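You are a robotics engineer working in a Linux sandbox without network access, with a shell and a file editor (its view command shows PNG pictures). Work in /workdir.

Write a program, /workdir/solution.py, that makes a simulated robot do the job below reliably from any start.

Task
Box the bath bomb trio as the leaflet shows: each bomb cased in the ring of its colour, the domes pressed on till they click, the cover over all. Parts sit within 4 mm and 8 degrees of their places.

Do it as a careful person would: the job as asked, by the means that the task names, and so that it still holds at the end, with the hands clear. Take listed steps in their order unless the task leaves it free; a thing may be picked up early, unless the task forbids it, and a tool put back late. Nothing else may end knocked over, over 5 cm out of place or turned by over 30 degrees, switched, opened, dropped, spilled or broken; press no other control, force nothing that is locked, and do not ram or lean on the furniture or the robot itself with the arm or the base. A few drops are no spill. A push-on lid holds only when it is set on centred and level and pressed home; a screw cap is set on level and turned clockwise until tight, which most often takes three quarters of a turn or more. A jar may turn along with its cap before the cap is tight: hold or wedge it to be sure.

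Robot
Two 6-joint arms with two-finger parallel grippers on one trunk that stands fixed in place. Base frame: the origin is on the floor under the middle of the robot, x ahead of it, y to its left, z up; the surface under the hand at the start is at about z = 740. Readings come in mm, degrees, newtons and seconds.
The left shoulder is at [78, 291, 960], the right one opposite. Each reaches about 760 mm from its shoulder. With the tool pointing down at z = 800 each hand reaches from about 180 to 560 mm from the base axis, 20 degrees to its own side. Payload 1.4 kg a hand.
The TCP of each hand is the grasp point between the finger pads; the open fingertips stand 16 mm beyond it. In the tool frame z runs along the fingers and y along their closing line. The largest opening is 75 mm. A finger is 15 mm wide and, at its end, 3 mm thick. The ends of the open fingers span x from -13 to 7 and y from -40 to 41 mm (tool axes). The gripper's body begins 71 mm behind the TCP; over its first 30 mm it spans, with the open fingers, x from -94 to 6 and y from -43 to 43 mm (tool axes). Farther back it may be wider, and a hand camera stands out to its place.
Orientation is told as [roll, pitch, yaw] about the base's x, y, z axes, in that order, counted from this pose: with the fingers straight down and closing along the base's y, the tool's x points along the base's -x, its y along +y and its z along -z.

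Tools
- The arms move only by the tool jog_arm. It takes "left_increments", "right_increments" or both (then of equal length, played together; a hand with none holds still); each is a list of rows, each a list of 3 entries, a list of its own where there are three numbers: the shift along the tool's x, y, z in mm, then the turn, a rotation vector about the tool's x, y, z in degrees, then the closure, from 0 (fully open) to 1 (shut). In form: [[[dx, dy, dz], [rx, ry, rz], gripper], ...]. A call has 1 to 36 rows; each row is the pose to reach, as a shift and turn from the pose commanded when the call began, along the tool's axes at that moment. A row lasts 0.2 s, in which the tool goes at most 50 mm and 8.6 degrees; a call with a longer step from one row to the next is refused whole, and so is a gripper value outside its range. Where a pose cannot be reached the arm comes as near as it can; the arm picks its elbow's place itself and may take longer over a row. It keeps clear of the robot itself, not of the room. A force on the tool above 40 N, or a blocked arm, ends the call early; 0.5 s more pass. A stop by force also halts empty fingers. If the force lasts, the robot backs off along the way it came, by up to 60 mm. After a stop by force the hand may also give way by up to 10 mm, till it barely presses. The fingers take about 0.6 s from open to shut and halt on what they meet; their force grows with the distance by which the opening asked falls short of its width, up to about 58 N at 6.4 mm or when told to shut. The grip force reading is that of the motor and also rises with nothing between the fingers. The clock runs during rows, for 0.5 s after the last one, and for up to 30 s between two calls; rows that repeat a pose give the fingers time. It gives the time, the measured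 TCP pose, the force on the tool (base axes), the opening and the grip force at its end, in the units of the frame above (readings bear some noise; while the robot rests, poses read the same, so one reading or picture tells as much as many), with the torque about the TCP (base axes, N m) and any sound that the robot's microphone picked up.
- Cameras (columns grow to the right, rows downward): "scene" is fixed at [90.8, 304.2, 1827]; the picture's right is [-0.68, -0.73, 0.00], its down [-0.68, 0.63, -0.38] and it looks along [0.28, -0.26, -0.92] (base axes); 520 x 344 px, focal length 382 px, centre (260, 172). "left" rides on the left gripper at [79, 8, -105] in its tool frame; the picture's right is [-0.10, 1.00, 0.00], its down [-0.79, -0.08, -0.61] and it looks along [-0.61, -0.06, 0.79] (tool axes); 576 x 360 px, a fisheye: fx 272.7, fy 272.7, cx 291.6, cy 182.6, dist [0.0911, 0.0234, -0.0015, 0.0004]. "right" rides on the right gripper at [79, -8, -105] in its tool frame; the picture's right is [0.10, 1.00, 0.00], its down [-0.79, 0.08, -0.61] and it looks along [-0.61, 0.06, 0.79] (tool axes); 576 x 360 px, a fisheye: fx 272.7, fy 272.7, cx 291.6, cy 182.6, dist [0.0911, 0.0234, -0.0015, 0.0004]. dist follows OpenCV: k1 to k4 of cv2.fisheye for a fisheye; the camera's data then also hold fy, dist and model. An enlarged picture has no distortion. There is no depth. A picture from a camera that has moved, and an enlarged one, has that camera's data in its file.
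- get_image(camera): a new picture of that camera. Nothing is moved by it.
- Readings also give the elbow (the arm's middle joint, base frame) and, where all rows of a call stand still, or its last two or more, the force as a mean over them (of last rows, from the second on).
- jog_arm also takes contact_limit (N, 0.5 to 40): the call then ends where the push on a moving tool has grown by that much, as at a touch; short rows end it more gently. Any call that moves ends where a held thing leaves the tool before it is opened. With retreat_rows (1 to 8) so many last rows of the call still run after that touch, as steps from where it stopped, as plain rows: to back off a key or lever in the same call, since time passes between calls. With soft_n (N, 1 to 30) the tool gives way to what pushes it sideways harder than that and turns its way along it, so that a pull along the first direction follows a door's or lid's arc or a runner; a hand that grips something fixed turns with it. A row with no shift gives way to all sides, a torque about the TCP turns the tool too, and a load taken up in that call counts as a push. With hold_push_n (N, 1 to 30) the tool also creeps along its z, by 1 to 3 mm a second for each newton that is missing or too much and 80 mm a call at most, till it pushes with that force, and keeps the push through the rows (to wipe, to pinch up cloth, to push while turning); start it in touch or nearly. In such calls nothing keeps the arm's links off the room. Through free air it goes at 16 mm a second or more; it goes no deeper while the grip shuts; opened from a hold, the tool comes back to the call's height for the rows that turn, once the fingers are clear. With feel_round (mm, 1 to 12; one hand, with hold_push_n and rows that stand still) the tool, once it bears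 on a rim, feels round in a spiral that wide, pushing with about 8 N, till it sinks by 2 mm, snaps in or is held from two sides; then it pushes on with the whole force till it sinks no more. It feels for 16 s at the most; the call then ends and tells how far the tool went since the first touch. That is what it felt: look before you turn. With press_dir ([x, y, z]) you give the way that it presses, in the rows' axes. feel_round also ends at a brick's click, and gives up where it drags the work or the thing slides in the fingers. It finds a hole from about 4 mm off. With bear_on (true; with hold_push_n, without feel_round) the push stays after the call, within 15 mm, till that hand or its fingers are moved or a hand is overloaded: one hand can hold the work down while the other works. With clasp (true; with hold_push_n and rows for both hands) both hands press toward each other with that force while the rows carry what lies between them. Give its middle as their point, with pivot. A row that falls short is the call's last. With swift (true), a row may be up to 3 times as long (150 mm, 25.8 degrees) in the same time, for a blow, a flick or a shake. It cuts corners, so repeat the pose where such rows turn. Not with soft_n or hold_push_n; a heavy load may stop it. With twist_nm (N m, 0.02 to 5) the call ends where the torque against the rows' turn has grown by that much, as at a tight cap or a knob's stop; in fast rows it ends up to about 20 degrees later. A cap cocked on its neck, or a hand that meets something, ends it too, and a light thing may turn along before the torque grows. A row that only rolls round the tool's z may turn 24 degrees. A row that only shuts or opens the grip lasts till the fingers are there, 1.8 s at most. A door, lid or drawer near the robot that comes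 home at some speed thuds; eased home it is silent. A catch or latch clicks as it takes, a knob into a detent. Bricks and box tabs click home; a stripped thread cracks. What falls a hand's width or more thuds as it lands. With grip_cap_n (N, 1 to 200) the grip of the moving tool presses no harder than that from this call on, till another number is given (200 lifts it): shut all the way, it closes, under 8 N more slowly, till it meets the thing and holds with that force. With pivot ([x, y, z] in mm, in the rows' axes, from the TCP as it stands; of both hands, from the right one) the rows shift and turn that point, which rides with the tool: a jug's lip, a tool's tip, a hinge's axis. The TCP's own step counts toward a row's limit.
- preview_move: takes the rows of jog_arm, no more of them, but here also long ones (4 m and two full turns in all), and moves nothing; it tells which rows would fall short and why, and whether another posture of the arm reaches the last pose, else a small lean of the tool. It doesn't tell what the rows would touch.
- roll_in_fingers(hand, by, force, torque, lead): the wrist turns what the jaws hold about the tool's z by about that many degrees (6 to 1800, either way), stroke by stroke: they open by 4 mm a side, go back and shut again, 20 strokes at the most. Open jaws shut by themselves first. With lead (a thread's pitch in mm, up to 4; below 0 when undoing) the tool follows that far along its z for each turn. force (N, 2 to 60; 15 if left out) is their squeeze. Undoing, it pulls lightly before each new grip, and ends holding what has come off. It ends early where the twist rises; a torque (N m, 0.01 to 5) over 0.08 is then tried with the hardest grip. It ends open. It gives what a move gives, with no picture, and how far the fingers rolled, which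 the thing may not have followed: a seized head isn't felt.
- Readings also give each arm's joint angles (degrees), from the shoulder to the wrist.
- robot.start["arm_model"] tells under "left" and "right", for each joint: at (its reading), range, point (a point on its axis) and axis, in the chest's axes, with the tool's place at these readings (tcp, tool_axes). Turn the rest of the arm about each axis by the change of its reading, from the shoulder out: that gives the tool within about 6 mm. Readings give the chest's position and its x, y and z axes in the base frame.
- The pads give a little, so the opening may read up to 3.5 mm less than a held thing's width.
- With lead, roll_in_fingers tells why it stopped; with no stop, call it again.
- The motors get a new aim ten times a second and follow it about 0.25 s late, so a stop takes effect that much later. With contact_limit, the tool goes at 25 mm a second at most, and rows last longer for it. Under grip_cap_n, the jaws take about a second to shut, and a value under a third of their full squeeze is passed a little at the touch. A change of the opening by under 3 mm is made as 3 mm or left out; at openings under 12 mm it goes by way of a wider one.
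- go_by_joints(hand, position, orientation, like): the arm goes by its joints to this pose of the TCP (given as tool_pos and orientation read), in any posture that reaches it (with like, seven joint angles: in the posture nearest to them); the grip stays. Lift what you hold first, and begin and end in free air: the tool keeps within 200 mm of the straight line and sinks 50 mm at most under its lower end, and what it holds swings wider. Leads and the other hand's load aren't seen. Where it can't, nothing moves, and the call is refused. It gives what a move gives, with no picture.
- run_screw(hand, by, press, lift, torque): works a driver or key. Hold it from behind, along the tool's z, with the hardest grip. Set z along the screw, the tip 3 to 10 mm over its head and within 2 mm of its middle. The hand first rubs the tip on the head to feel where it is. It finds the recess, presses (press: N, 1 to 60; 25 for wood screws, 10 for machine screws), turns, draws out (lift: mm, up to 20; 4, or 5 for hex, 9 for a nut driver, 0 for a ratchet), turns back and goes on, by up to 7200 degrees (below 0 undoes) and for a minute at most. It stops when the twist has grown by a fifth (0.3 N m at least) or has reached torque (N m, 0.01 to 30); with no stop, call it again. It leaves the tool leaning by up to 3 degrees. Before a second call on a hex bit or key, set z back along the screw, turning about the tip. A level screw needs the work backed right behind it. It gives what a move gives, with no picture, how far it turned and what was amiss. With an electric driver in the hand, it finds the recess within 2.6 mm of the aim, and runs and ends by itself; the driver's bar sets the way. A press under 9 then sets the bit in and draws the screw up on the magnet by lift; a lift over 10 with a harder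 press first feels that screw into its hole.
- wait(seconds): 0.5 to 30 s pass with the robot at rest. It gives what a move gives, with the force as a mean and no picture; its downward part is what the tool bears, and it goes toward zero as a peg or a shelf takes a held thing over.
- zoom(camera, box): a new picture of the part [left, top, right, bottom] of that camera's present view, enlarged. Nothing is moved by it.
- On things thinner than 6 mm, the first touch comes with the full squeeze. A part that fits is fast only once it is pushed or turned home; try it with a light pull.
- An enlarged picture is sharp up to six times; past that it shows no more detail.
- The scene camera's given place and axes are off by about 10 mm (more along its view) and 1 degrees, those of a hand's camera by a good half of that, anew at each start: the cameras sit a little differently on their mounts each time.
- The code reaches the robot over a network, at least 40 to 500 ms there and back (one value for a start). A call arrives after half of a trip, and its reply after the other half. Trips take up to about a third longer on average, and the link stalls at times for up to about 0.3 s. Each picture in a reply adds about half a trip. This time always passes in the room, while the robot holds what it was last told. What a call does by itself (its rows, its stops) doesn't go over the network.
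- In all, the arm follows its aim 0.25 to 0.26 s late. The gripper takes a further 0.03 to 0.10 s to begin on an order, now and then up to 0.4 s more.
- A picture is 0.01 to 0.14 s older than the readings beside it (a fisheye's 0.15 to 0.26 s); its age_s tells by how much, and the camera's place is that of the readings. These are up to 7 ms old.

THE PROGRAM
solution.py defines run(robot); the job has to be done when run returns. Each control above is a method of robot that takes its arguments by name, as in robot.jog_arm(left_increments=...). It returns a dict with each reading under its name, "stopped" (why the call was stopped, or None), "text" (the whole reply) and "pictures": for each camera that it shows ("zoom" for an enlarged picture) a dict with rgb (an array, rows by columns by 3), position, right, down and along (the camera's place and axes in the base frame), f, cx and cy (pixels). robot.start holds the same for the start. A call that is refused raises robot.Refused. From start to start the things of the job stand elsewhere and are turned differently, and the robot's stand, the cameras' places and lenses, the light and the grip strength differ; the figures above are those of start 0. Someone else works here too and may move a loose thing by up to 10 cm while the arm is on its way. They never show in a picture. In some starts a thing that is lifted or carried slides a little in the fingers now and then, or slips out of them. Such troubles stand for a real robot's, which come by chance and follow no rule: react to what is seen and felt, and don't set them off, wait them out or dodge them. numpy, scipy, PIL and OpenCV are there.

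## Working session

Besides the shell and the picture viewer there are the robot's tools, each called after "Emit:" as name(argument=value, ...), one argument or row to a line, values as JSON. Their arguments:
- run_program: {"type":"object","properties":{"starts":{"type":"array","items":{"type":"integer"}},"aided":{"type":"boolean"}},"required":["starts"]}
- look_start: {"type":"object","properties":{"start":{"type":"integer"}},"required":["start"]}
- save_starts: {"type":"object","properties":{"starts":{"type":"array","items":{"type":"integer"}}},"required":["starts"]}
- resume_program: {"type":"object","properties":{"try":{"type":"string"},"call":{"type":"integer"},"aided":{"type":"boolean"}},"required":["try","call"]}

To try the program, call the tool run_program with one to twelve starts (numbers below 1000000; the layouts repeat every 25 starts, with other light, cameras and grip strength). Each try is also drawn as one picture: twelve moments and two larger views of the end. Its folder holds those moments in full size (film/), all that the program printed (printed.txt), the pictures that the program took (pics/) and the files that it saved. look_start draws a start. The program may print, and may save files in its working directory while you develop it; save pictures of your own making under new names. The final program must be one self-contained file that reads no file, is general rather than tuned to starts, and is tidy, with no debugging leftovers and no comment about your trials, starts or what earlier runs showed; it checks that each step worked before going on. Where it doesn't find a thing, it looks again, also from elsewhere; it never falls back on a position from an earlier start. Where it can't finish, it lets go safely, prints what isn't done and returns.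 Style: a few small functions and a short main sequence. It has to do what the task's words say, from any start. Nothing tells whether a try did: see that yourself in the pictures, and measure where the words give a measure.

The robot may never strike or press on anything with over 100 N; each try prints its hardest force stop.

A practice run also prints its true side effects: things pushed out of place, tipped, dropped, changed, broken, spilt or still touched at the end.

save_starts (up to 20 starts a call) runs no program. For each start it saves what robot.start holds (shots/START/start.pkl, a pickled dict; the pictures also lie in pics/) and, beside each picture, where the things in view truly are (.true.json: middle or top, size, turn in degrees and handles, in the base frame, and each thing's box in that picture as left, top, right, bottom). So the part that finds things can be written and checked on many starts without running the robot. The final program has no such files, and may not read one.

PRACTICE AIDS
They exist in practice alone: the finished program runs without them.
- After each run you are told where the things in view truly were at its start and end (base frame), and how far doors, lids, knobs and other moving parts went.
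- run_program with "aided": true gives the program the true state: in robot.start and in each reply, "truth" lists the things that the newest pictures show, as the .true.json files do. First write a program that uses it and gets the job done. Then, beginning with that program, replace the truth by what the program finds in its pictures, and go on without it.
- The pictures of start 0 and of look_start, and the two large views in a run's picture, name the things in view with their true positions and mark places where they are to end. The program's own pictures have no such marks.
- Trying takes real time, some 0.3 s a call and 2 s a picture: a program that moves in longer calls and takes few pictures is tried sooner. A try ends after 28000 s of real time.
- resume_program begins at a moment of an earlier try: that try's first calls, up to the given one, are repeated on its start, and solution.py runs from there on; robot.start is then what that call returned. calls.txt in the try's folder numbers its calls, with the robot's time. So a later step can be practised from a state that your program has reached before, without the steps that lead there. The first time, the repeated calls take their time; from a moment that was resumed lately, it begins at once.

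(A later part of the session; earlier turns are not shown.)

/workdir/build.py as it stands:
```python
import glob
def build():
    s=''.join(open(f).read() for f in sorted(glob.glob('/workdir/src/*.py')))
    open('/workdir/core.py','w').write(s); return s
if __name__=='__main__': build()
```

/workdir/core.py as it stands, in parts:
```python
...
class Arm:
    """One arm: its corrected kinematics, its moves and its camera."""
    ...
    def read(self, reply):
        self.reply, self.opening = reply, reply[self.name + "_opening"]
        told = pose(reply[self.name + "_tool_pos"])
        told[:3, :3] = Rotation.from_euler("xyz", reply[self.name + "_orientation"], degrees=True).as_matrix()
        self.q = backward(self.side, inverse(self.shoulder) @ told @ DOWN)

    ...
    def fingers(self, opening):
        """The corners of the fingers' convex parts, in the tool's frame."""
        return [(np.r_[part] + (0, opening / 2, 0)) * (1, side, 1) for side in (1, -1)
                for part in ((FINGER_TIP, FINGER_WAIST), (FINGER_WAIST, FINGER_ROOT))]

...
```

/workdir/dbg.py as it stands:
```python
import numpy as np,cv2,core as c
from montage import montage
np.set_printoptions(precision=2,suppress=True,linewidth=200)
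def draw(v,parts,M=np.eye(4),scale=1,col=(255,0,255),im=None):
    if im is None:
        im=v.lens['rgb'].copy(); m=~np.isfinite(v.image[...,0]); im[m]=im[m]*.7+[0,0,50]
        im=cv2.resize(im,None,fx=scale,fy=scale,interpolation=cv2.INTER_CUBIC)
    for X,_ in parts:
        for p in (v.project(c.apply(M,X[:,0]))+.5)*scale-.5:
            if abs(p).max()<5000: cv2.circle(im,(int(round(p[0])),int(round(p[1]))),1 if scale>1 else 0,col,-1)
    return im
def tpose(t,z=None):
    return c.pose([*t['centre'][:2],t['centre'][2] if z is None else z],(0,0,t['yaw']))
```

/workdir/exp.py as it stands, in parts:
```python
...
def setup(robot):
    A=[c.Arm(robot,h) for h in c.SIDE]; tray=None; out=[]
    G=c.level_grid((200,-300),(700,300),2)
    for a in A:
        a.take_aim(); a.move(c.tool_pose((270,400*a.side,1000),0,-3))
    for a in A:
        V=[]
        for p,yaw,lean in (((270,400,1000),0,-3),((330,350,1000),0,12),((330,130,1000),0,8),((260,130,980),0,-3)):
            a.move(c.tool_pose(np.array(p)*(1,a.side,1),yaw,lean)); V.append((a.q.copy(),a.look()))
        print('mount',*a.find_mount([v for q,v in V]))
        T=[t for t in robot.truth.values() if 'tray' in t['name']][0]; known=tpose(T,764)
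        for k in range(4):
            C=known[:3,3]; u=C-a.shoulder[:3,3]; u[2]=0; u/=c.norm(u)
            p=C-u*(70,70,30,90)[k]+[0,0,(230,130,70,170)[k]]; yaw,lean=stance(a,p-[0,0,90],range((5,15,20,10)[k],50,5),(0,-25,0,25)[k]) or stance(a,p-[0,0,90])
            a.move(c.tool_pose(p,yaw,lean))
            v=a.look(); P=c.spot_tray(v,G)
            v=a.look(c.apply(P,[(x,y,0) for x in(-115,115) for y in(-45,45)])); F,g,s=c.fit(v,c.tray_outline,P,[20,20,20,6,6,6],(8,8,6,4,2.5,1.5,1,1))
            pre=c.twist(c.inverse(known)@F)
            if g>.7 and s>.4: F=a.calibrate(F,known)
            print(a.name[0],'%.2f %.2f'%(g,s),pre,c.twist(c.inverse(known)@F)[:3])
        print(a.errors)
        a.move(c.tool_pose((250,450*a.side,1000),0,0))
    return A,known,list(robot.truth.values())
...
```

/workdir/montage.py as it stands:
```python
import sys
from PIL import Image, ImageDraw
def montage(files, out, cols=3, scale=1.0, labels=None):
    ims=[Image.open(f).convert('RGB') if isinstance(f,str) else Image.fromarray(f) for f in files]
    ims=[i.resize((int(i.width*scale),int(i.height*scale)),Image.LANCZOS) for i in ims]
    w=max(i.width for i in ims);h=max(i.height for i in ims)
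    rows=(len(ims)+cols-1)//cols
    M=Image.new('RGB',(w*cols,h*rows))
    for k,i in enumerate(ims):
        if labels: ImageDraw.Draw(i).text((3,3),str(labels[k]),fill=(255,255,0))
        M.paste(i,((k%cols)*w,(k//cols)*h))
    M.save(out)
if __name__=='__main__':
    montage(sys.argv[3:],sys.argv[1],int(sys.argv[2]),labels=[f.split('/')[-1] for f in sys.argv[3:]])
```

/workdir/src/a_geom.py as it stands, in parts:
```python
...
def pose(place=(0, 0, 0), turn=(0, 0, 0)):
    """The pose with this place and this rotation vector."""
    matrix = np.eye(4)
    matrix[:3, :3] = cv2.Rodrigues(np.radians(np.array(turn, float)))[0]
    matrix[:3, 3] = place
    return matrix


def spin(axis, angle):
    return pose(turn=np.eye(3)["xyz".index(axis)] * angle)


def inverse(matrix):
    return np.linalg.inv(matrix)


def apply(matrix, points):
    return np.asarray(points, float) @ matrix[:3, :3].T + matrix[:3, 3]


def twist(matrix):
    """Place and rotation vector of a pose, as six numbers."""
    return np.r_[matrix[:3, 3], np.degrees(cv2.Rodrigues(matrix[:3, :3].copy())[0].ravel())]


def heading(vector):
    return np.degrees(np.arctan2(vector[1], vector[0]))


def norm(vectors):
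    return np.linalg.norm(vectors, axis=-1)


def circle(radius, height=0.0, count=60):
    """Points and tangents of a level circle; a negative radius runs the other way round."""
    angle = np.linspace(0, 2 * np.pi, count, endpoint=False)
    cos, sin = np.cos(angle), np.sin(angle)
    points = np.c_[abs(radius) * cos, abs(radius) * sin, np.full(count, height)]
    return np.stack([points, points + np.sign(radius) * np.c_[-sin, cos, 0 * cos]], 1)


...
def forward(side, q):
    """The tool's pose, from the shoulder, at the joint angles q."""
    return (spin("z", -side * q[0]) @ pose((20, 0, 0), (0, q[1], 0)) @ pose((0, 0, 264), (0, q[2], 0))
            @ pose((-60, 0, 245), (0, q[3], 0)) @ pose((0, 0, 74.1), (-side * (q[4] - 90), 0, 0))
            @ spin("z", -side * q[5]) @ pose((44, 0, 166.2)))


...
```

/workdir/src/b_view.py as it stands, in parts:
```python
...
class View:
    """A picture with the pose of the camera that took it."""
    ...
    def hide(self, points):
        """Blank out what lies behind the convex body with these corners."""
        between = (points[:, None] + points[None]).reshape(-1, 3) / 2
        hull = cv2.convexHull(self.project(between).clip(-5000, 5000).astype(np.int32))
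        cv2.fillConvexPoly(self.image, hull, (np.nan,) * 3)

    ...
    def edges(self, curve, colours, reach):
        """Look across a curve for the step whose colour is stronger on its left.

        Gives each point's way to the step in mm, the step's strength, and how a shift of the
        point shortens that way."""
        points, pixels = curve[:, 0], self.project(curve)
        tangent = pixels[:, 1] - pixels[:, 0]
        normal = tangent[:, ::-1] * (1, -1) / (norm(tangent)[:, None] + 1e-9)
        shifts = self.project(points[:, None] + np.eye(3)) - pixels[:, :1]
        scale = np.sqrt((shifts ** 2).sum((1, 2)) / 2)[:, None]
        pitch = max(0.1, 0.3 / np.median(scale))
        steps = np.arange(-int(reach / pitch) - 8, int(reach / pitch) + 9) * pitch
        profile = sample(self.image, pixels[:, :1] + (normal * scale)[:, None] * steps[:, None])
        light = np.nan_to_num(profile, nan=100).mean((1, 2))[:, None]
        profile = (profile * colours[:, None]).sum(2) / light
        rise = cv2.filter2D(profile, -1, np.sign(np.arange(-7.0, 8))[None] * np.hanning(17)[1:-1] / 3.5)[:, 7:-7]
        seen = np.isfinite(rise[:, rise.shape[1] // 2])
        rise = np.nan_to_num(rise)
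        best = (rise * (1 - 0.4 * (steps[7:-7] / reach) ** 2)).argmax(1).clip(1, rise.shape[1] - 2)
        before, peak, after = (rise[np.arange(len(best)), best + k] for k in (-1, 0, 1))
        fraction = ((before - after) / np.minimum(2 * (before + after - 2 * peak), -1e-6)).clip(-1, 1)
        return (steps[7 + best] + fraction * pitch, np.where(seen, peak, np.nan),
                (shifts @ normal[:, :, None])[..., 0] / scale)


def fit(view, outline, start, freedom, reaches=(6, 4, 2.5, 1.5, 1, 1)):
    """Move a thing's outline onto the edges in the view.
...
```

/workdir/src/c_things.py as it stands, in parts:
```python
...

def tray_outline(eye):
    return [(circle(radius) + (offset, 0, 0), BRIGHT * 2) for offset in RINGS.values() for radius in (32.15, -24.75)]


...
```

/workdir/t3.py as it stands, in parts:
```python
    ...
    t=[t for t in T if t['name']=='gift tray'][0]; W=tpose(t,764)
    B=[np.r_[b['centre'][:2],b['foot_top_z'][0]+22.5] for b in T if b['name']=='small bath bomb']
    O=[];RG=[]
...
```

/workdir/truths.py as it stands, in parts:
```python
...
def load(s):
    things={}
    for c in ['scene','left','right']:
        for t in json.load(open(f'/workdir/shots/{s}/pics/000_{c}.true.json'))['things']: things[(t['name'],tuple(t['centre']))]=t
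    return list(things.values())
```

Emit:
run_program(
  starts=[7,20],
  aided=true,
)

```text
start 7: the program ran to its end; ended at 203 s after 108 calls; force stops 0; side effects: none; picture: runs/012_start7/film.png
truly, at the start (base frame, mm): gift tray middle [497.0, -106.0, 755.0], turned -89.0 degrees; case cup middle [361.0, -90.0, 760.0], turned -121.0 degrees; small bath bomb middle [567.0, 218.0, 768.0], turned -152.0 degrees; case cup middle [330.0, 166.0, 760.0], turned 68.0 degrees; small bath bomb middle [344.0, 254.0, 768.0], turned -115.0 degrees; case cup middle [624.0, 330.0, 754.0], turned 158.0 degrees; small bath bomb middle [396.0, 91.0, 768.0], turned -179.0 degrees; ribboned cover middle [589.0, -465.0, 788.0], turned -48.0 degrees; case dome middle [376.0, -218.0, 762.0], turned -124.0 degrees; case dome middle [338.0, -377.0, 762.0], turned 58.0 degrees; case dome middle [392.0, -473.0, 762.0], turned 27.0 degrees; bath bomb board middle [447.0, -107.0, 747.0], turned -89.0 degrees
truly, at the end (base frame, mm): gift tray middle [497.0, -106.0, 755.0], turned -89.0 degrees; case cup middle [361.0, -90.0, 760.0], turned -121.0 degrees; small bath bomb middle [567.0, 218.0, 768.0], turned -152.0 degrees; case cup middle [330.0, 166.0, 760.0], turned 68.0 degrees; small bath bomb middle [344.0, 254.0, 768.0], turned -115.0 degrees; case cup middle [624.0, 330.0, 754.0], turned 158.0 degrees; small bath bomb middle [396.0, 91.0, 768.0], turned -179.0 degrees; ribboned cover middle [589.0, -465.0, 788.0], turned -48.0 degrees; case dome middle [376.0, -218.0, 762.0], turned -124.0 degrees; case dome middle [338.0, -377.0, 762.0], turned 58.0 degrees; case dome middle [392.0, -473.0, 762.0], turned 27.0 degrees
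mount [-4.3   1.26 12.18] [-0.05 -0.49  0.03  0.47]
l 1.00 0.85 [32.17 10.81 25.65  5.24 -3.75 -2.73] [-0.01 -0.01 -0.03]
l 0.10 1.00 [  7.7    5.67 -11.52   2.23  -5.49  -5.59] [  7.7    5.67 -11.52]
l 1.00 0.94 [ 3.45  1.82 -0.63  0.36 -0.59  0.09] [ 0.45  0.31 -0.72]
l 1.00 1.00 [-5.17 -8.46 -6.15 -0.92  0.87 -0.04] [-3.07 -2.89 -2.58]
[19.78 16.06 24.58  1.41  0.65 -0.83 -0.    2.22  0.21  2.15  0.26  3.84]
mount [2.22 1.56 3.47] [-0.02  0.31  0.03 -0.32]
r 1.00 1.00 [-13.55   0.7    5.81   0.98   2.62   0.62] [ 0.   -0.01 -0.01]
r 1.00 1.00 [-0.66 -1.31 -0.19  0.13  0.06  0.2 ] [-0.13 -0.12 -0.07]
r 1.00 0.96 [ 3.62  0.37 -0.7   0.02 -0.26  0.09] [ 0.82 -0.1  -0.32]
r 1.00 1.00 [ 1.4  -0.16 -0.26 -0.24 -0.24  0.1 ] [0.42 0.12 0.  ]
[ 5.09  4.76  1.15 -0.4   0.06 -0.23 -0.    0.42 -0.07  1.3   1.64  0.23]

start 20: the program ran to its end; ended at 205 s after 108 calls; force stops 0; side effects: none; picture: runs/012_start20/film.png
truly, at the start (base frame, mm): gift tray middle [376.0, -105.0, 755.0], turned -90.0 degrees; case cup middle [220.0, -18.0, 760.0], turned -116.0 degrees; small bath bomb middle [249.0, 260.0, 768.0], turned 173.0 degrees; case cup middle [525.0, 257.0, 754.0], turned 148.0 degrees; small bath bomb middle [253.0, 131.0, 768.0], turned 68.0 degrees; case cup middle [475.0, 172.0, 760.0], turned -91.0 degrees; small bath bomb middle [294.0, 32.0, 768.0], turned -9.0 degrees; ribboned cover middle [452.0, -498.0, 788.0], turned 65.0 degrees; case dome middle [249.0, -130.0, 762.0], turned 32.0 degrees; case dome middle [309.0, -355.0, 762.0], turned 98.0 degrees; case dome middle [201.0, -573.0, 756.0], turned -2.0 degrees; bath bomb board middle [326.0, -105.0, 747.0], turned -90.0 degrees; bath bomb leaflet middle [659.0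, -130.0, 873.0], turned -75.0 degrees
truly, at the end (base frame, mm): gift tray middle [376.0, -105.0, 755.0], turned -90.0 degrees; case cup middle [220.0, -18.0, 760.0], turned -116.0 degrees; small bath bomb middle [249.0, 260.0, 768.0], turned 173.0 degrees; case cup middle [525.0, 257.0, 754.0], turned 148.0 degrees; small bath bomb middle [253.0, 131.0, 768.0], turned 68.0 degrees; case cup middle [475.0, 172.0, 760.0], turned -91.0 degrees; small bath bomb middle [294.0, 32.0, 768.0], turned -9.0 degrees; ribboned cover middle [452.0, -498.0, 788.0], turned 65.0 degrees; case dome middle [249.0, -130.0, 762.0], turned 32.0 degrees; case dome middle [309.0, -355.0, 762.0], turned 98.0 degrees; case dome middle [201.0, -573.0, 756.0], turned -2.0 degrees
mount [6.44 6.61 3.68] [-0.14 -1.48  0.11  1.42]
l 1.00 1.00 [ 10.58 -15.49   2.81  -3.2   -3.22   2.08] [-0.   -0.01 -0.  ]
l 1.00 1.00 [-2.29  3.46  0.4   0.08  0.02  0.14] [-0.17  0.24 -0.01]
l 1.00 0.97 [-0.62 -0.47  0.15  0.01 -0.18  0.26] [-0.15 -0.1   0.13]
l 1.00 1.00 [ 0.62 -1.36 -0.15 -0.12 -0.3   0.07] [ 0.25 -0.39 -0.02]
[ 5.15 -2.08  1.59  0.02  0.08 -1.74  0.    0.37  0.02  0.2   4.32 -1.65]
mount [ 2.97  4.73 -1.25] [-0.08  1.21  0.12 -1.23]
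r 1.00 1.00 [-2.96  0.19  1.34  0.58  0.27  1.89] [ 0.01 -0.   -0.  ]
r 1.00 1.00 [-0.76 -1.36 -0.81 -0.24 -0.15 -0.17] [-0.06 -0.16 -0.23]
r 1.00 0.95 [-0.19  0.85 -0.39  0.1   0.17  0.18] [-0.09  0.15 -0.11]
r 1.00 1.00 [-0.74  0.96  0.45  0.08  0.13  0.17] [-0.13  0.35  0.06]
[ 2.47 -2.79  1.52 -0.88 -0.41 -0.12 -0.    0.36 -0.11  0.25 -0.77  1.93]
```

```bash
cd /workdir && python3 - <<'E'
from dbg import *
import pickle
for kind,o in(('dome','a'),('cup','b'),('cover','c')):
    ims=[];L=[]
    for s in(7,20):
        T,res,M=pickle.load(open(f'runs/012_start{s}/res.pkl','rb'))
        for e in res:
            if kind in e['t']['name'] and (e['h']<80 or kind=='cover'): ims.append(e['pic']['rgb'][::-1,::-1].copy()); L.append((s,e['st'][1],e['h']))
    montage(ims,f'v/{o}.png',cols=3 if kind!='cover' else 2,scale=.8 if kind!='cover' else 1,labels=L)
E
```

```text
(no output)
```

View /workdir/v/a.png

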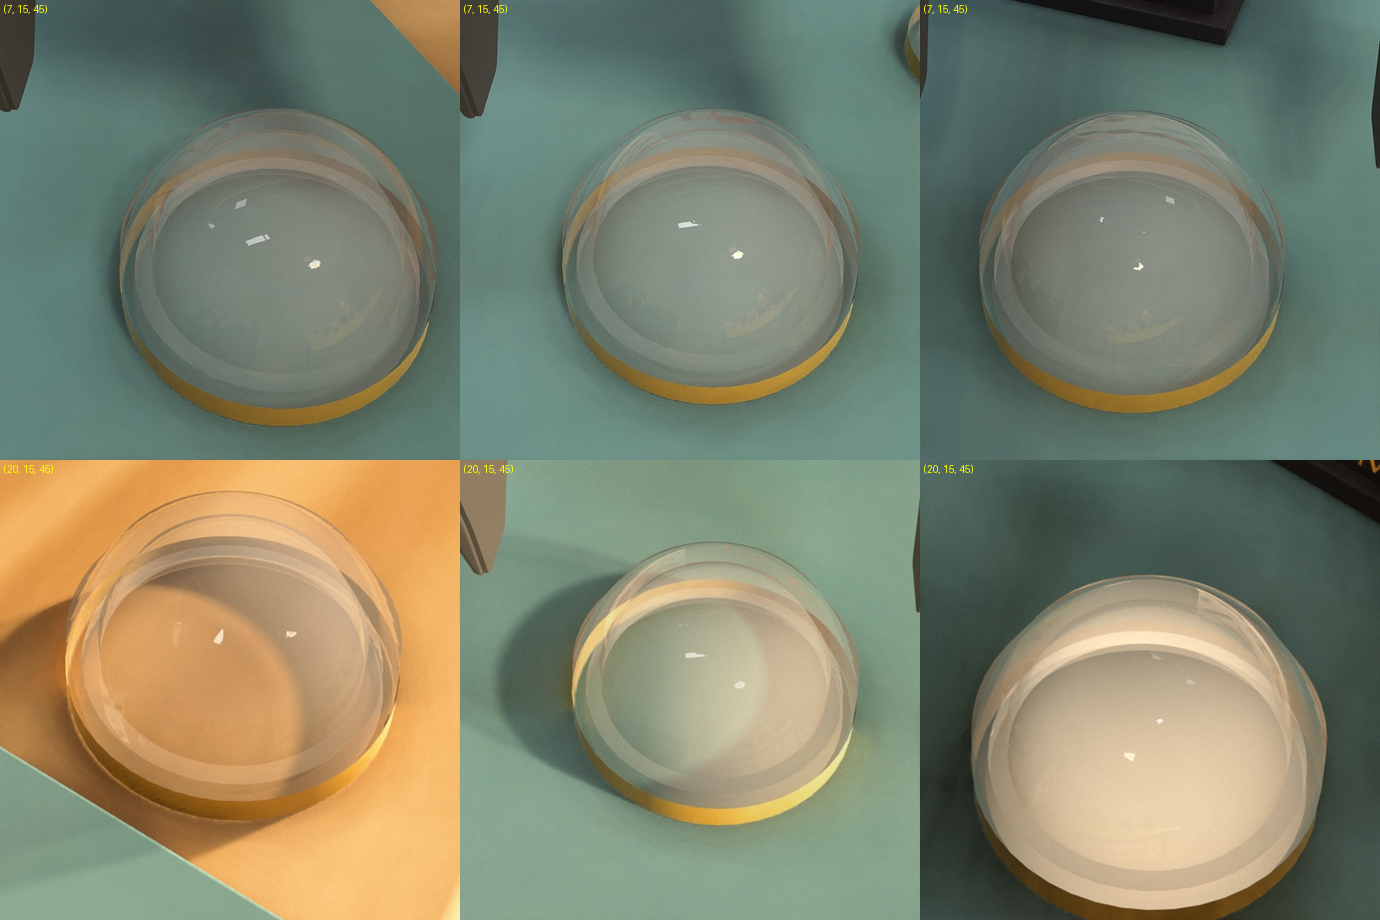

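View /workdir/v/b.png

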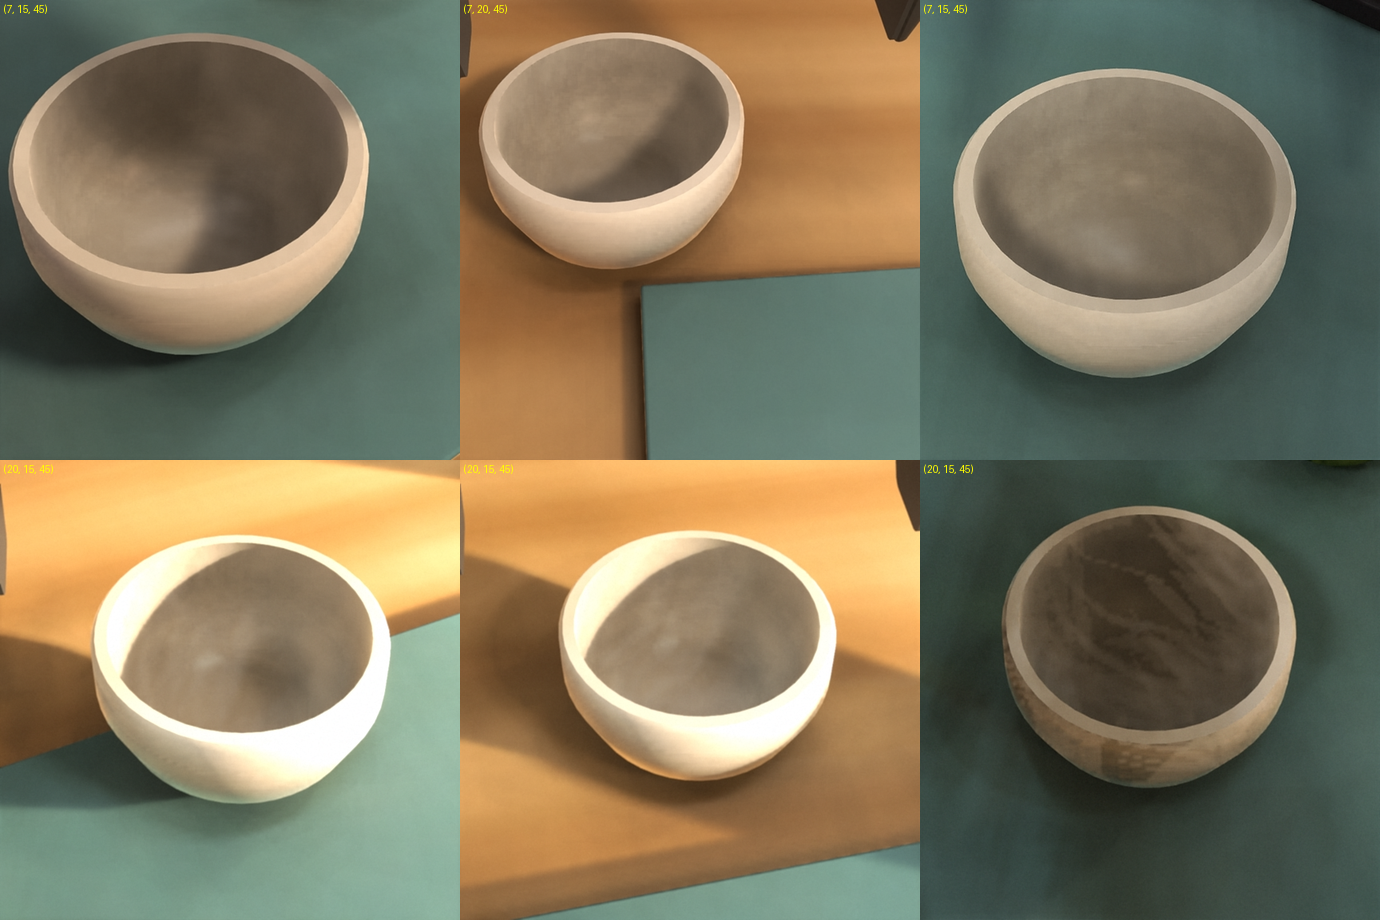

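View /workdir/v/c.png

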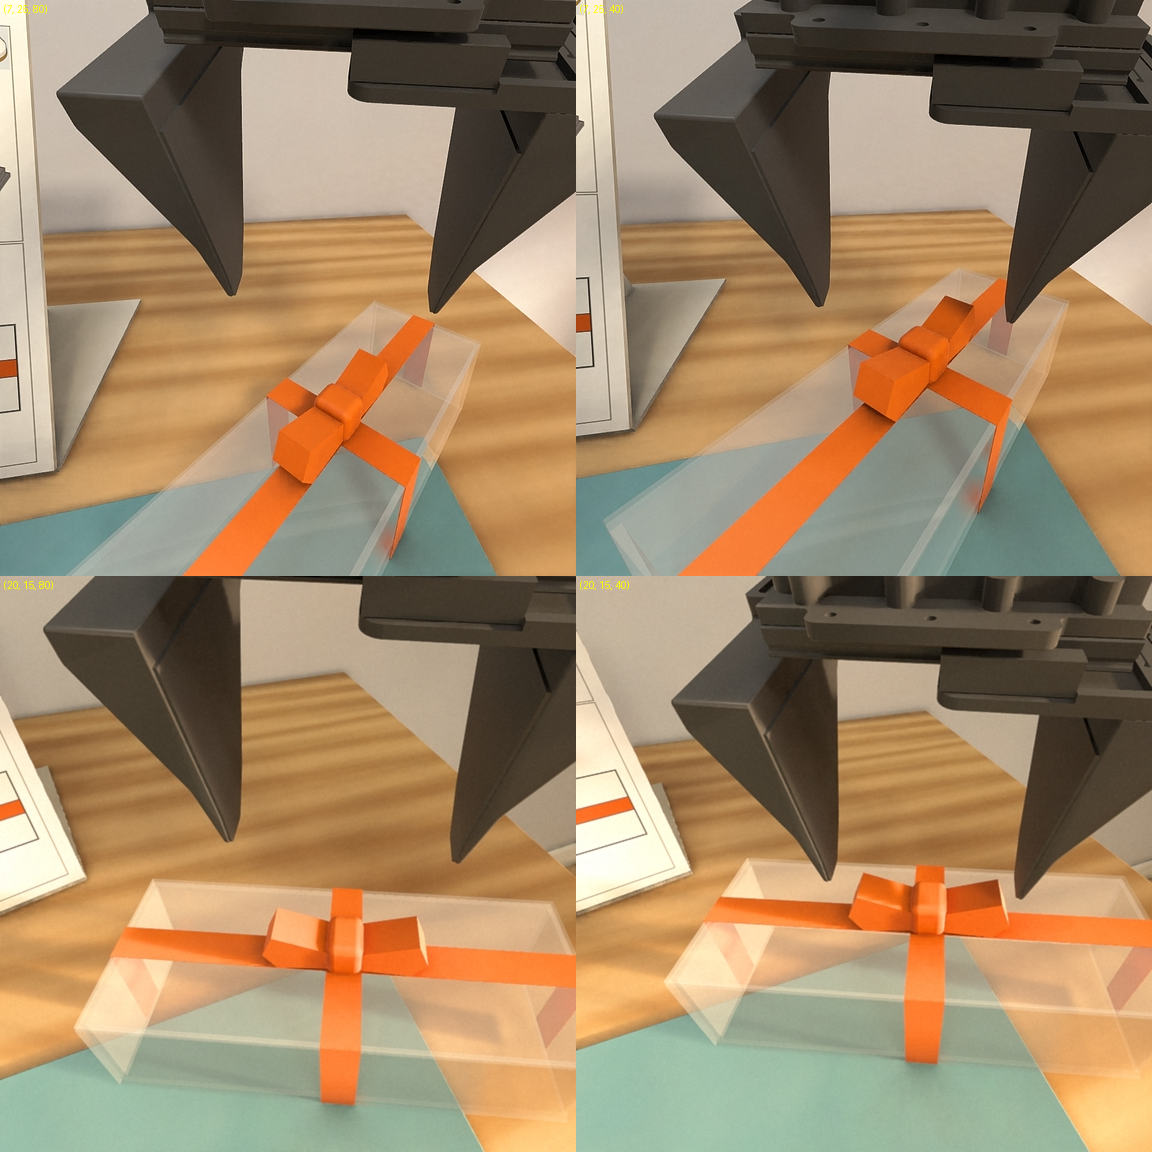

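```bash
cd /workdir && python3 - <<'E'
p='src/b_view.py'; s=open(p).read()
s=s.replace('''        profile = (profile * colours[:, None]).sum(2) / light
''','''        shade_free = abs(colours.sum(1))[:, None, None] < 1e-6
        profile = (np.where(shade_free, np.log(profile), profile / light[:, None]) * colours[:, None]).sum(2)
''')
open(p,'w').write(s)
p='src/c_things.py'; s=open(p).read()
s=s.replace('''def tray_outline(eye):''','''def facing(curve, eye, limit=0.0):
    """The part of a level circle on the eye's side; with the eye mirrored, the far part."""
    return curve[curve[:, 0, :2] @ eye[:2] > limit * norm(curve[0, 0, :2]) * norm(eye[:2])]


def limb(radius, centre, eye):
    """The outline of a ball as the eye sees it."""
    toward = np.subtract(eye, centre)
    share = radius / norm(toward)
    frame = pose(centre) @ spin("z", heading(toward)) @ spin("y", np.degrees(np.arccos(toward[2] / norm(toward))))
    return apply(frame, circle(radius * np.sqrt(1 - share ** 2), radius * share))


def tray_outline(eye):''')
open(p,'w').write(s)
E
python3 build.py; cat > t4.py <<'E'
from dbg import *
import pickle,glob
def load(kind,pat='012'):
    for f in sorted(glob.glob(f'runs/{pat}_*/res.pkl')):
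        T,res,M=pickle.load(open(f,'rb'))
        for e in res:
            if kind in e['t']['name']:
                v=c.View(e['pic'],e['camera'])
                for part in c.Arm.fingers(None,e['open']): v.hide(c.apply(e['tool'],part))
                yield f[9:16],e,v
def ways(v,ol,Z,r=1.5): return [np.nanmedian(v.edges(c.apply(Z,p),np.tile(w,(len(p),1)),r)[0]) for p,w in ol(c.apply(c.inverse(Z),v.eye))]
if __name__=='__main__':
  W=np.array([1.5,0,1.5]); GOLD=np.array([1.5,1.5,-3])
  cup=lambda e:[(c.facing(c.circle(26.3,0,90),-e),W),(c.circle(-24,0,90),W)]
  dome=lambda e:[(c.facing(c.circle(29.4,0,120),e,.2),GOLD),(c.facing(c.circle(-29.4,4.5,120),e,.2),GOLD)]
  ims=[]
  for kind,ol,k in(('cup',cup,1),('dome',dome,0)):
    for n,e,v in load(kind):
        P=c.pose([*e['t']['centre'][:2],e['t']['foot_top_z'][k]]); Z,g,s=c.fit(v,ol,P,[10,10,10,5,5,.1],(10,8,6,4,2.5,1.5,1,1))
        print(kind,n,e['h'],'%.2f %.2f'%(g,s),c.twist(c.inverse(P)@Z)[:5],np.array(ways(v,ol,Z)))
        if kind=='dome' and e['h']<80 and len(ims)<2:
            ims.append(draw(v,[(c.circle(r,z,120),0) for r,z in((29.4,0),(29.4,4.5),(27,0),(27,8))]+[(c.limb(29.4,(0,0,2.6),c.apply(c.inverse(Z),v.eye)),0)],Z,2)[::-1,::-1][200:1100,100:1150].copy())
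  montage(ims[1:],'v/a.png',cols=1)
E
python3 t4.py
```

```text
cup start20 80 0.70 1.00 [ 3.67 -1.31 -5.58  0.69 -0.06] [-0.08 -0.03]
cup start20 45 0.76 1.00 [ 3.58 -0.89 -4.32  0.51  0.07] [-0.04 -0.02]
cup start20 80 0.67 1.00 [ 3.71 -0.61 -5.18  0.94  0.21] [-0.12 -0.03]
cup start20 45 0.74 1.00 [ 3.8  -1.63 -4.6   0.54  0.16] [-0.03 -0.02]
cup start20 80 0.93 1.00 [-1.78  3.35 -3.89  0.39  0.71] [-0.12 -0.03]
cup start20 45 0.93 1.00 [-1.56  2.73 -3.93  0.18  0.57] [-0.08 -0.02]
cup start7/ 80 0.93 1.00 [ 3.55  9.24 10.7   0.51 -0.39] [-0.06 -0.03]
cup start7/ 45 0.95 1.00 [ 1.16 10.22 10.77  0.52 -0.37] [-0.02 -0.01]
cup start7/ 80 0.07 1.00 [-3.11 -0.31  5.2  -1.6  -2.58] [0.14 0.12]
cup start7/ 45 0.89 1.00 [ 8.12 14.42  3.76  1.4  -0.77] [-0.01 -0.01]
cup start7/ 80 0.96 1.00 [ 2.01  3.09 -3.3   0.22  0.18] [-0.05 -0.01]
cup start7/ 45 0.98 1.00 [ 1.71  3.21 -2.49  0.2   0.25] [-0.01 -0.01]
dome start20 80 0.76 1.00 [-0.11 -9.49  7.05  1.13  1.68] [-0. -0.]
dome start20 45 0.85 1.00 [ 0.07 -9.69  5.39  2.99  2.15] [-0.03 -0.02]
dome start20 80 0.66 1.00 [-0.21 -4.52  3.5  -0.95  4.36] [-0.01 -0.03]
dome start20 45 0.77 1.00 [ 0.65 -4.63  0.52  0.64  4.93] [-0.06 -0.04]
dome start20 80 0.86 1.00 [-1.65 -0.82  0.42 -1.79  2.  ] [-0.02 -0.01]
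dome start20 45 0.92 0.86 [-1.22 -1.1  -0.99 -2.49  2.75] [-0.03 -0.02]
dome start7/ 80 0.87 1.00 [-6.09 -3.21 -0.56  0.77  4.74] [-0.04 -0.01]
dome start7/ 45 0.94 1.00 [-6.91 -3.82  0.35  1.36  4.6 ] [-0.07 -0.02]
dome start7/ 80 0.82 1.00 [-4.26 -2.14 -1.38 -0.25  5.3 ] [-0.05 -0.01]
dome start7/ 45 0.92 1.00 [-4.82 -2.04 -0.69  0.27  5.32] [-0.08 -0.03]
dome start7/ 80 0.85 1.00 [-0.98 -0.61 -2.54 -2.2   4.79] [-0.04 -0.02]
dome start7/ 45 0.94 1.00 [-1.91 -0.56 -1.74 -1.81  4.85] [-0.09 -0.04]
```

View /workdir/v/a.png

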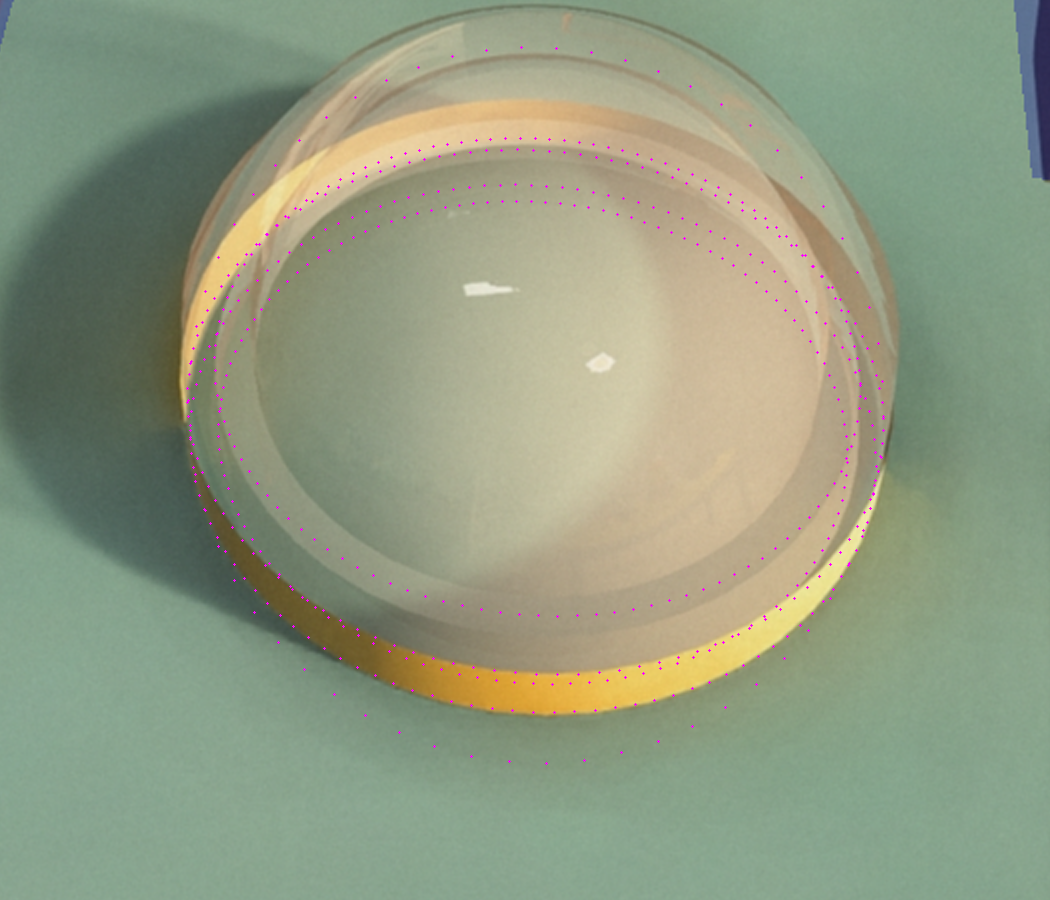

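```bash
cd /workdir && cat > t5.py <<'E'
from t4 import *
GOLD=np.array([1.5,1.5,-3]); ims=[]
for r,h in((29.4,5),(29.2,5),(29.0,5)):
  dome=lambda e:[(c.facing(c.circle(r,0,120),e,.2),GOLD),(c.facing(c.circle(-r,h,120),e,.2),GOLD)]
  far=lambda e:[(c.facing(c.circle(r,h,120),-e,.3),GOLD),(c.facing(c.circle(-r,0,120),-e,.3),GOLD)]
  E=[]
  for n,e,v in load('dome'):
        P=c.pose([*e['t']['centre'][:2],e['t']['foot_top_z'][0]]); Z,g,s=c.fit(v,dome,P,[10,10,10,.01,.01,.01],(10,8,6,4,2.5,1.5,1,1))
        E.append([g,*c.twist(c.inverse(P)@Z)[:3],*ways(v,dome,Z),*ways(v,far,Z,2)])
        if r==29.2 and e['h']<80:
            ims.append(draw(v,[(c.circle(r,z,120),0) for r,z in((r,0),(r,h),(26.6,h),(24,h))]+[(c.limb(26.8,(0,0,5.2),c.apply(c.inverse(Z),v.eye)),0)],Z,2)[::-1,::-1][200:1100,100:1150].copy())
  print(np.array(E) if r==29.2 else np.median(E,0))
montage(ims[4:5],'v/a.png',cols=1)
E
python3 t5.py
```

```text
[ 0.84 -2.36 -2.02  4.59 -0.06 -0.11  0.09  0.02]
[[ 0.77 -0.29 -8.61  9.12  0.04  0.05  0.86  0.27]
 [ 0.84 -0.59 -8.07  9.64  0.01  0.01  1.23 -0.16]
 [ 0.64 -1.73 -3.78  8.79 -0.02 -0.16  0.25  0.06]
 [ 0.76 -0.79 -4.17  5.34 -0.05 -0.18 -0.56  0.47]
 [ 0.83 -2.58 -1.74  4.29 -0.    0.    0.    0.75]
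 [ 0.88 -2.3  -2.16  3.23 -0.03 -0.03 -0.03  1.26]
 [ 0.84 -7.62 -2.07  5.85 -0.07 -0.09 -0.16  0.2 ]
 [ 0.96 -8.22 -2.91  5.39 -0.08 -0.11 -0.3   0.07]
 [ 0.81 -6.26 -1.32  5.9  -0.08 -0.1   0.02 -0.03]
 [ 0.9  -6.63 -1.4   5.19 -0.08 -0.13  0.06 -0.25]
 [ 0.85 -3.29 -1.21  5.27 -0.07 -0.1   0.23 -0.31]
 [ 0.91 -3.76 -1.13  4.01 -0.1  -0.09  0.13 -0.41]]
[ 0.84 -3.5  -2.41  6.23 -0.06 -0.09  0.02  0.09]
```

View /workdir/v/a.png

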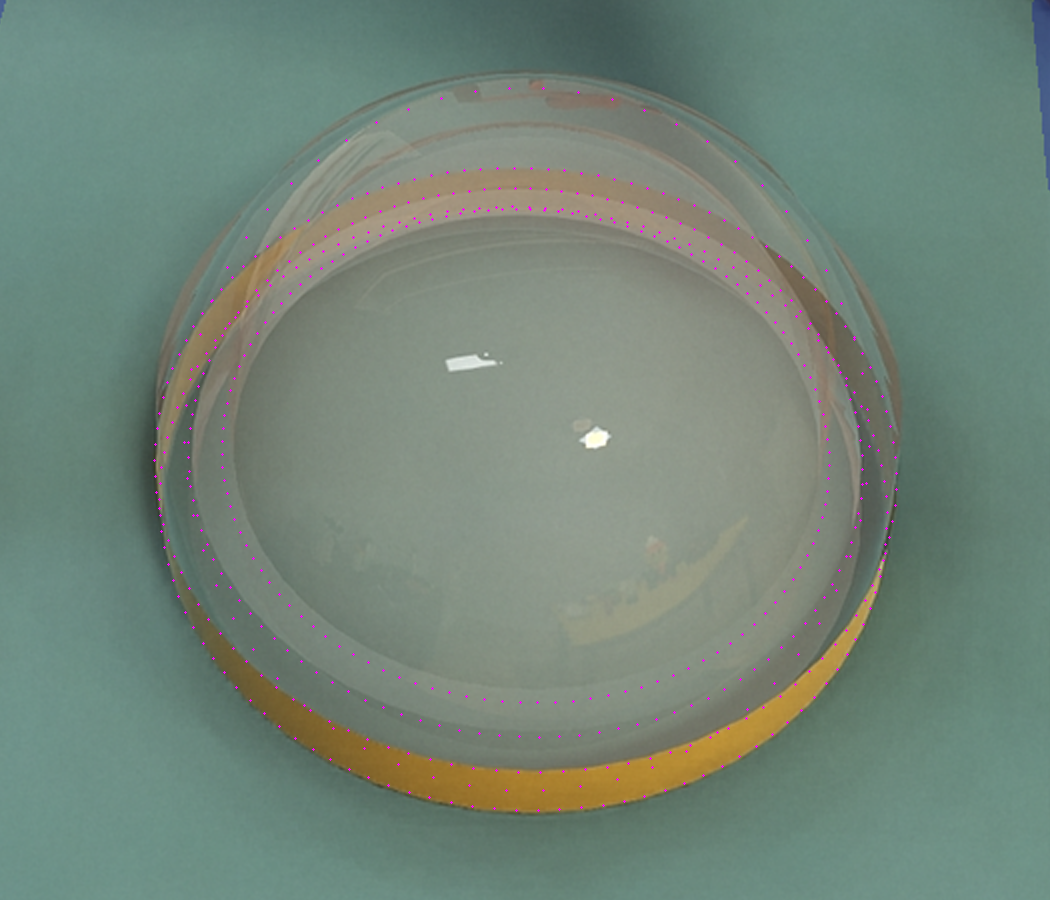

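```bash
cd /workdir && cat > mv.py <<'E'
from dbg import *
import pickle,glob,sys,kin
for f in sorted(glob.glob(f'runs/{sys.argv[1]}_*/res.pkl')):
    M=pickle.load(open(f,'rb'))[-1]
    for h in c.SIDE:
        D=[m for m in M if m[0]==h and m[2] is not None]
        if len(D)<8: continue
        d=np.array([m[2]-m[1] for m in D]); e=np.array([m[3]-m[2] for m in D]); s=np.sign(d)
        print(f[9:16],h,len(D))
        o=[]
        for j in range(6):
            k=abs(d[:,j])>1; X=np.c_[s[k,j],np.ones(k.sum())]; co=np.linalg.lstsq(X,e[k,j],rcond=None)[0]; o.append([*co,(e[k,j]-X@co).std(),np.sqrt((e[~k,j]**2).mean()) if (~k).any() else 0])
        print(np.array(o).T)
        P=np.array([c.forward(c.SIDE[h],m[3])[:3,3]-c.forward(c.SIDE[h],m[2])[:3,3] for m in D]); print('cart rms',np.sqrt((P**2).mean(0)),'max',abs(P).max(0))
E
python3 mv.py 012
```

```text
start20 left 31
[[-3.82 -0.79 -0.45 -1.97 -0.11 -3.39]
 [ 3.75 -1.32 -0.74  2.44  0.01  3.23]
 [11.93  4.19  3.71  7.51  0.12  8.86]
 [ 0.11  0.35 14.67  0.33  0.2   0.22]]
cart rms [ 4.3  34.33 29.77] max [ 14.23 190.91 102.04]
start20 right 31
[[-0.16  0.34  0.52  0.28 -0.09 -0.34]
 [ 0.05 -0.23 -0.5   0.77  0.02  0.11]
 [ 0.17  0.66  1.26  1.79  0.07  0.31]
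 [ 0.08  0.57  0.42  0.09  0.76  0.14]]
cart rms [2.28 1.73 8.01] max [ 8.16  4.76 33.53]
start7/ left 31
[[-0.16  0.16  0.28  0.    0.   -0.18]
 [ 0.04 -0.42  0.05 -0.11  0.07 -0.  ]
 [ 0.08  0.52  0.75  0.51  0.08  0.12]
 [ 0.08  1.25  0.45  0.06  0.14  0.12]]
cart rms [2.66 1.66 6.11] max [ 5.8   3.92 19.12]
start7/ right 31
[[ 0.05  0.32  0.34 -0.24  0.18 -0.04]
 [ 0.04 -0.18  0.04  0.05  0.02 -0.1 ]
 [ 0.08  0.32  0.38  0.32  0.09  0.12]
 [ 0.07  0.33  0.05  0.2   0.22  0.13]]
cart rms [2.85 1.38 3.66] max [5.35 2.84 7.86]
```

```bash
cd /workdir && cut -c1-170 runs/012_start20/calls.txt | sed -n 1,6p; python3 - <<'E'
from dbg import *
import pickle
M=pickle.load(open('runs/012_start20/res.pkl','rb'))[-1]
for i,m in enumerate(M):
    if abs(m[3]-m[2]).max()>1.5: print(i,m[0],m[1].round(0),m[2].round(0),(m[3]-m[2]).round(1))
M=pickle.load(open('runs/012_start7/res.pkl','rb'))[-1]
for i,m in enumerate(M):
    if m[0]=='left': print(i,m[0],(m[2]-m[1]).round(0),m[2].round(0),(m[3]-m[2]).round(1))
E
```

```text
1 0.9 s go_by_joints
2 5.7 s jog_arm
3 6.6 s go_by_joints
4 9.8 s jog_arm
5 11.8 s jog_arm
6 12.0 s get_image
37 left [ 10. -22. 137.  49.  85.   1.] [ 10. -16. 149.  32.  86.   1.] [ -0.   -6.3 -11.5  17.   -0.2  -0.4]
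38 left [ 10. -22. 137.  49.  85.   1.] [ 10. -10. 154.  20.  86.   1.] [ -0.  -13.6 -17.   33.3  -0.1  -0.4]
39 left [ 10. -23. 137.  53.  86.   1.] [ 10. -22. 138.  49.  86.   1.] [  0.1  -0.4 -20.7  23.   -0.1  -0.4]
40 left [ 10. -23. 117.  72.  86.   1.] [-35.   0. 100.  79.  86. -32.] [ 45.3 -18.9  -0.3   6.3  -0.   32.9]
59 right [ 61.  15. 119.  31.  90.  -1.] [ 61.  18. 123.  23.  90.  -1.] [ 0.  -2.4 -2.5  6.5  0.1  0.1]
60 right [ 61.  16. 120.  30.  90.  -1.] [ 61.   8. 110.  45.  90.  -1.] [ 0.1  0.5 -4.3  5.3  0.1  0.2]
61 right [ 61.   9. 106.  51.  90.  -1.] [-33.   1. 100.  79.  90. -35.] [ 0.6 -2.1 -5.4  5.6  3.5  1.3]
0 left [ 7. -3.  1.  3. -0.  6.] [-21.   3.  98.  82.  91. -21.] [-0.3 -0.8  0.5 -0.2 -0.2 -0.4]
2 left [ 0.  1. -1.  0.  0.  0.] [-21.   3.  98.  82.  91. -21.] [-0.1  0.4 -0.5  0.1  0.  -0.2]
3 left [ 11.  -4.   3. -13.  -3.  11.] [-10.  -1. 100.  69.  88. -10.] [-0.  -0.5 -0.   0.3 -0.  -0. ]
4 left [ 41.  14. -15.   6.   6.  40.] [30. 12. 85. 75. 94. 30.] [-0.1  0.  -0.5  0.4  0.1 -0.2]
5 left [ 4. -5. 12.  2. -6.  4.] [34.  8. 97. 78. 88. 34.] [-0.  -0.1 -0.1  0.2  0.1 -0.1]
6 left [  9.  36. -54. -15.   2. -34.] [43. 44. 43. 63. 90.  0.] [-0.2 -0.3 -0.5 -0.8  0.   0.2]
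7 left [  2.  16. -10.   6.  -6. -26.] [ 45.  59.  32.  68.  84. -25.] [-0.2  0.2 -1.9  1.2  0.2  0.3]
8 left [  0.   7.   2. -15.   6.  24.] [45. 67. 33. 55. 90. -1.] [-0.1 -1.9  0.1 -1.   0.1 -0.3]
9 left [  0. -13.   5.  17.   6.  25.] [45. 52. 38. 70. 96. 23.] [-0.1 -0.4  2.  -1.   0.  -0.2]
10 left [-79. -58.  70.   3.  -8. -60.] [-34.  -6. 110.  72.  88. -37.] [ 0.2 -0.8  0.5 -0.3  0.   0.3]
20 left [ 68.  27. -14. -30.   2.  36.] [34. 20. 96. 43. 90. -0.] [-0.  -0.  -0.3  0.2  0.1 -0. ]
21 left [  0.   5.   8. -13.  -0.   0.] [ 35.  26. 104.  30.  90.  -0.] [ 0.  -0.2  0.6  0.2  0.1  0.2]
22 left [ 0.  4.  2. -7. -0. -0.] [ 35.  30. 106.  23.  90.  -0.] [-0.1  0.   0.7  0.2  0.1  0.2]
23 left [ -0.  -9. -11.  19.  -0.  -0.] [34. 20. 96. 43. 90. -0.] [-0.1 -0.3  0.  -0.4 -0.2  0.1]
24 left [ -5. -20.  25.  -5.   0.   1.] [ 30.   0. 122.  37.  90.   1.] [ 0.3 -0.5  0.6 -0.6  0.   0. ]
25 left [ -0.   8.   7. -14.   0.   0.] [ 30.   8. 129.  22.  90.   1.] [ 0.   0.3  0.1  0.2  0.  -0. ]
26 left [ 0.  5.  3. -9.  0.  0.] [ 30.  13. 133.  13.  90.   1.] [-0.   0.3  0.4  0.1  0.  -0. ]
27 left [ -0. -13. -11.  24.  -0.  -0.] [ 30.   0. 122.  37.  90.   1.] [ 0.1 -0.6 -0.3  0.1 -0.   0.1]
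28 left [-20.  48. -69.  22.  -1.  -2.] [10. 48. 52. 60. 89. -2.] [ 0.2  0.1 -1.1  0.8  0.   0.1]
29 left [ -0.   2.  12. -13.   0.   0.] [10. 50. 63. 47. 89. -1.] [ 0.1 -0.5  0.6  0.2  0.   0. ]
30 left [-0.  3.  3. -6.  0.  0.] [11. 52. 66. 41. 89. -1.] [ 0.1 -0.8  1.3 -0.  -0.  -0.1]
31 left [ -0.  -4. -15.  19.  -0.  -0.] [10. 48. 52. 60. 89. -2.] [ 0.1 -0.6  0.5 -0.5 -0.2  0.1]
32 left [  2. -51.  74. -22.   1.   1.] [ 12.  -4. 126.  37.  89.  -0.] [-0.2 -0.8  0.7 -0.5 -0.  -0.3]
33 left [  1.   8.   8. -15.   0.   1.] [ 12.   4. 134.  21.  90.   0.] [-0.1 -0.   0.6 -0.   0.3  0. ]
34 left [ 0.  6.  3. -9. -0.  0.] [ 12.  10. 138.  12.  90.   0.] [0.  0.3 0.1 0.3 0.1 0.1]
35 left [ -0. -14. -12.  25.  -0.  -1.] [ 12.  -4. 126.  37.  89.  -0.] [ 0.  -0.7 -0.1 -0.2 -0.2  0.1]
36 left [-14.  65. -97.  28.  -0.  -2.] [-3. 61. 29. 65. 89. -2.] [ 0.2 -1.7  0.5 -0.9 -0.2 -0. ]
37 left [  0.  -0.  17. -15.   0.   0.] [-2. 59. 47. 49. 89. -2.] [ 0.1  2.2 -1.2 -0.2  0.1 -0.2]
38 left [ 0. -0.  6. -6. -0.  0.] [-2. 61. 51. 43. 89. -2.] [ 0.   0.3  0.3 -0.4  0.1 -0.2]
39 left [ -0.  -0. -22.  23.  -0.  -0.] [-3. 61. 29. 65. 89. -2.] [ 0.1 -1.   1.  -0.9 -0.2 -0. ]
40 left [-32. -66.  79.   8.  -0. -35.] [-34.  -6. 110.  72.  88. -37.] [ 0.1 -0.8 -1.6  0.  -0.1  0.2]
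```

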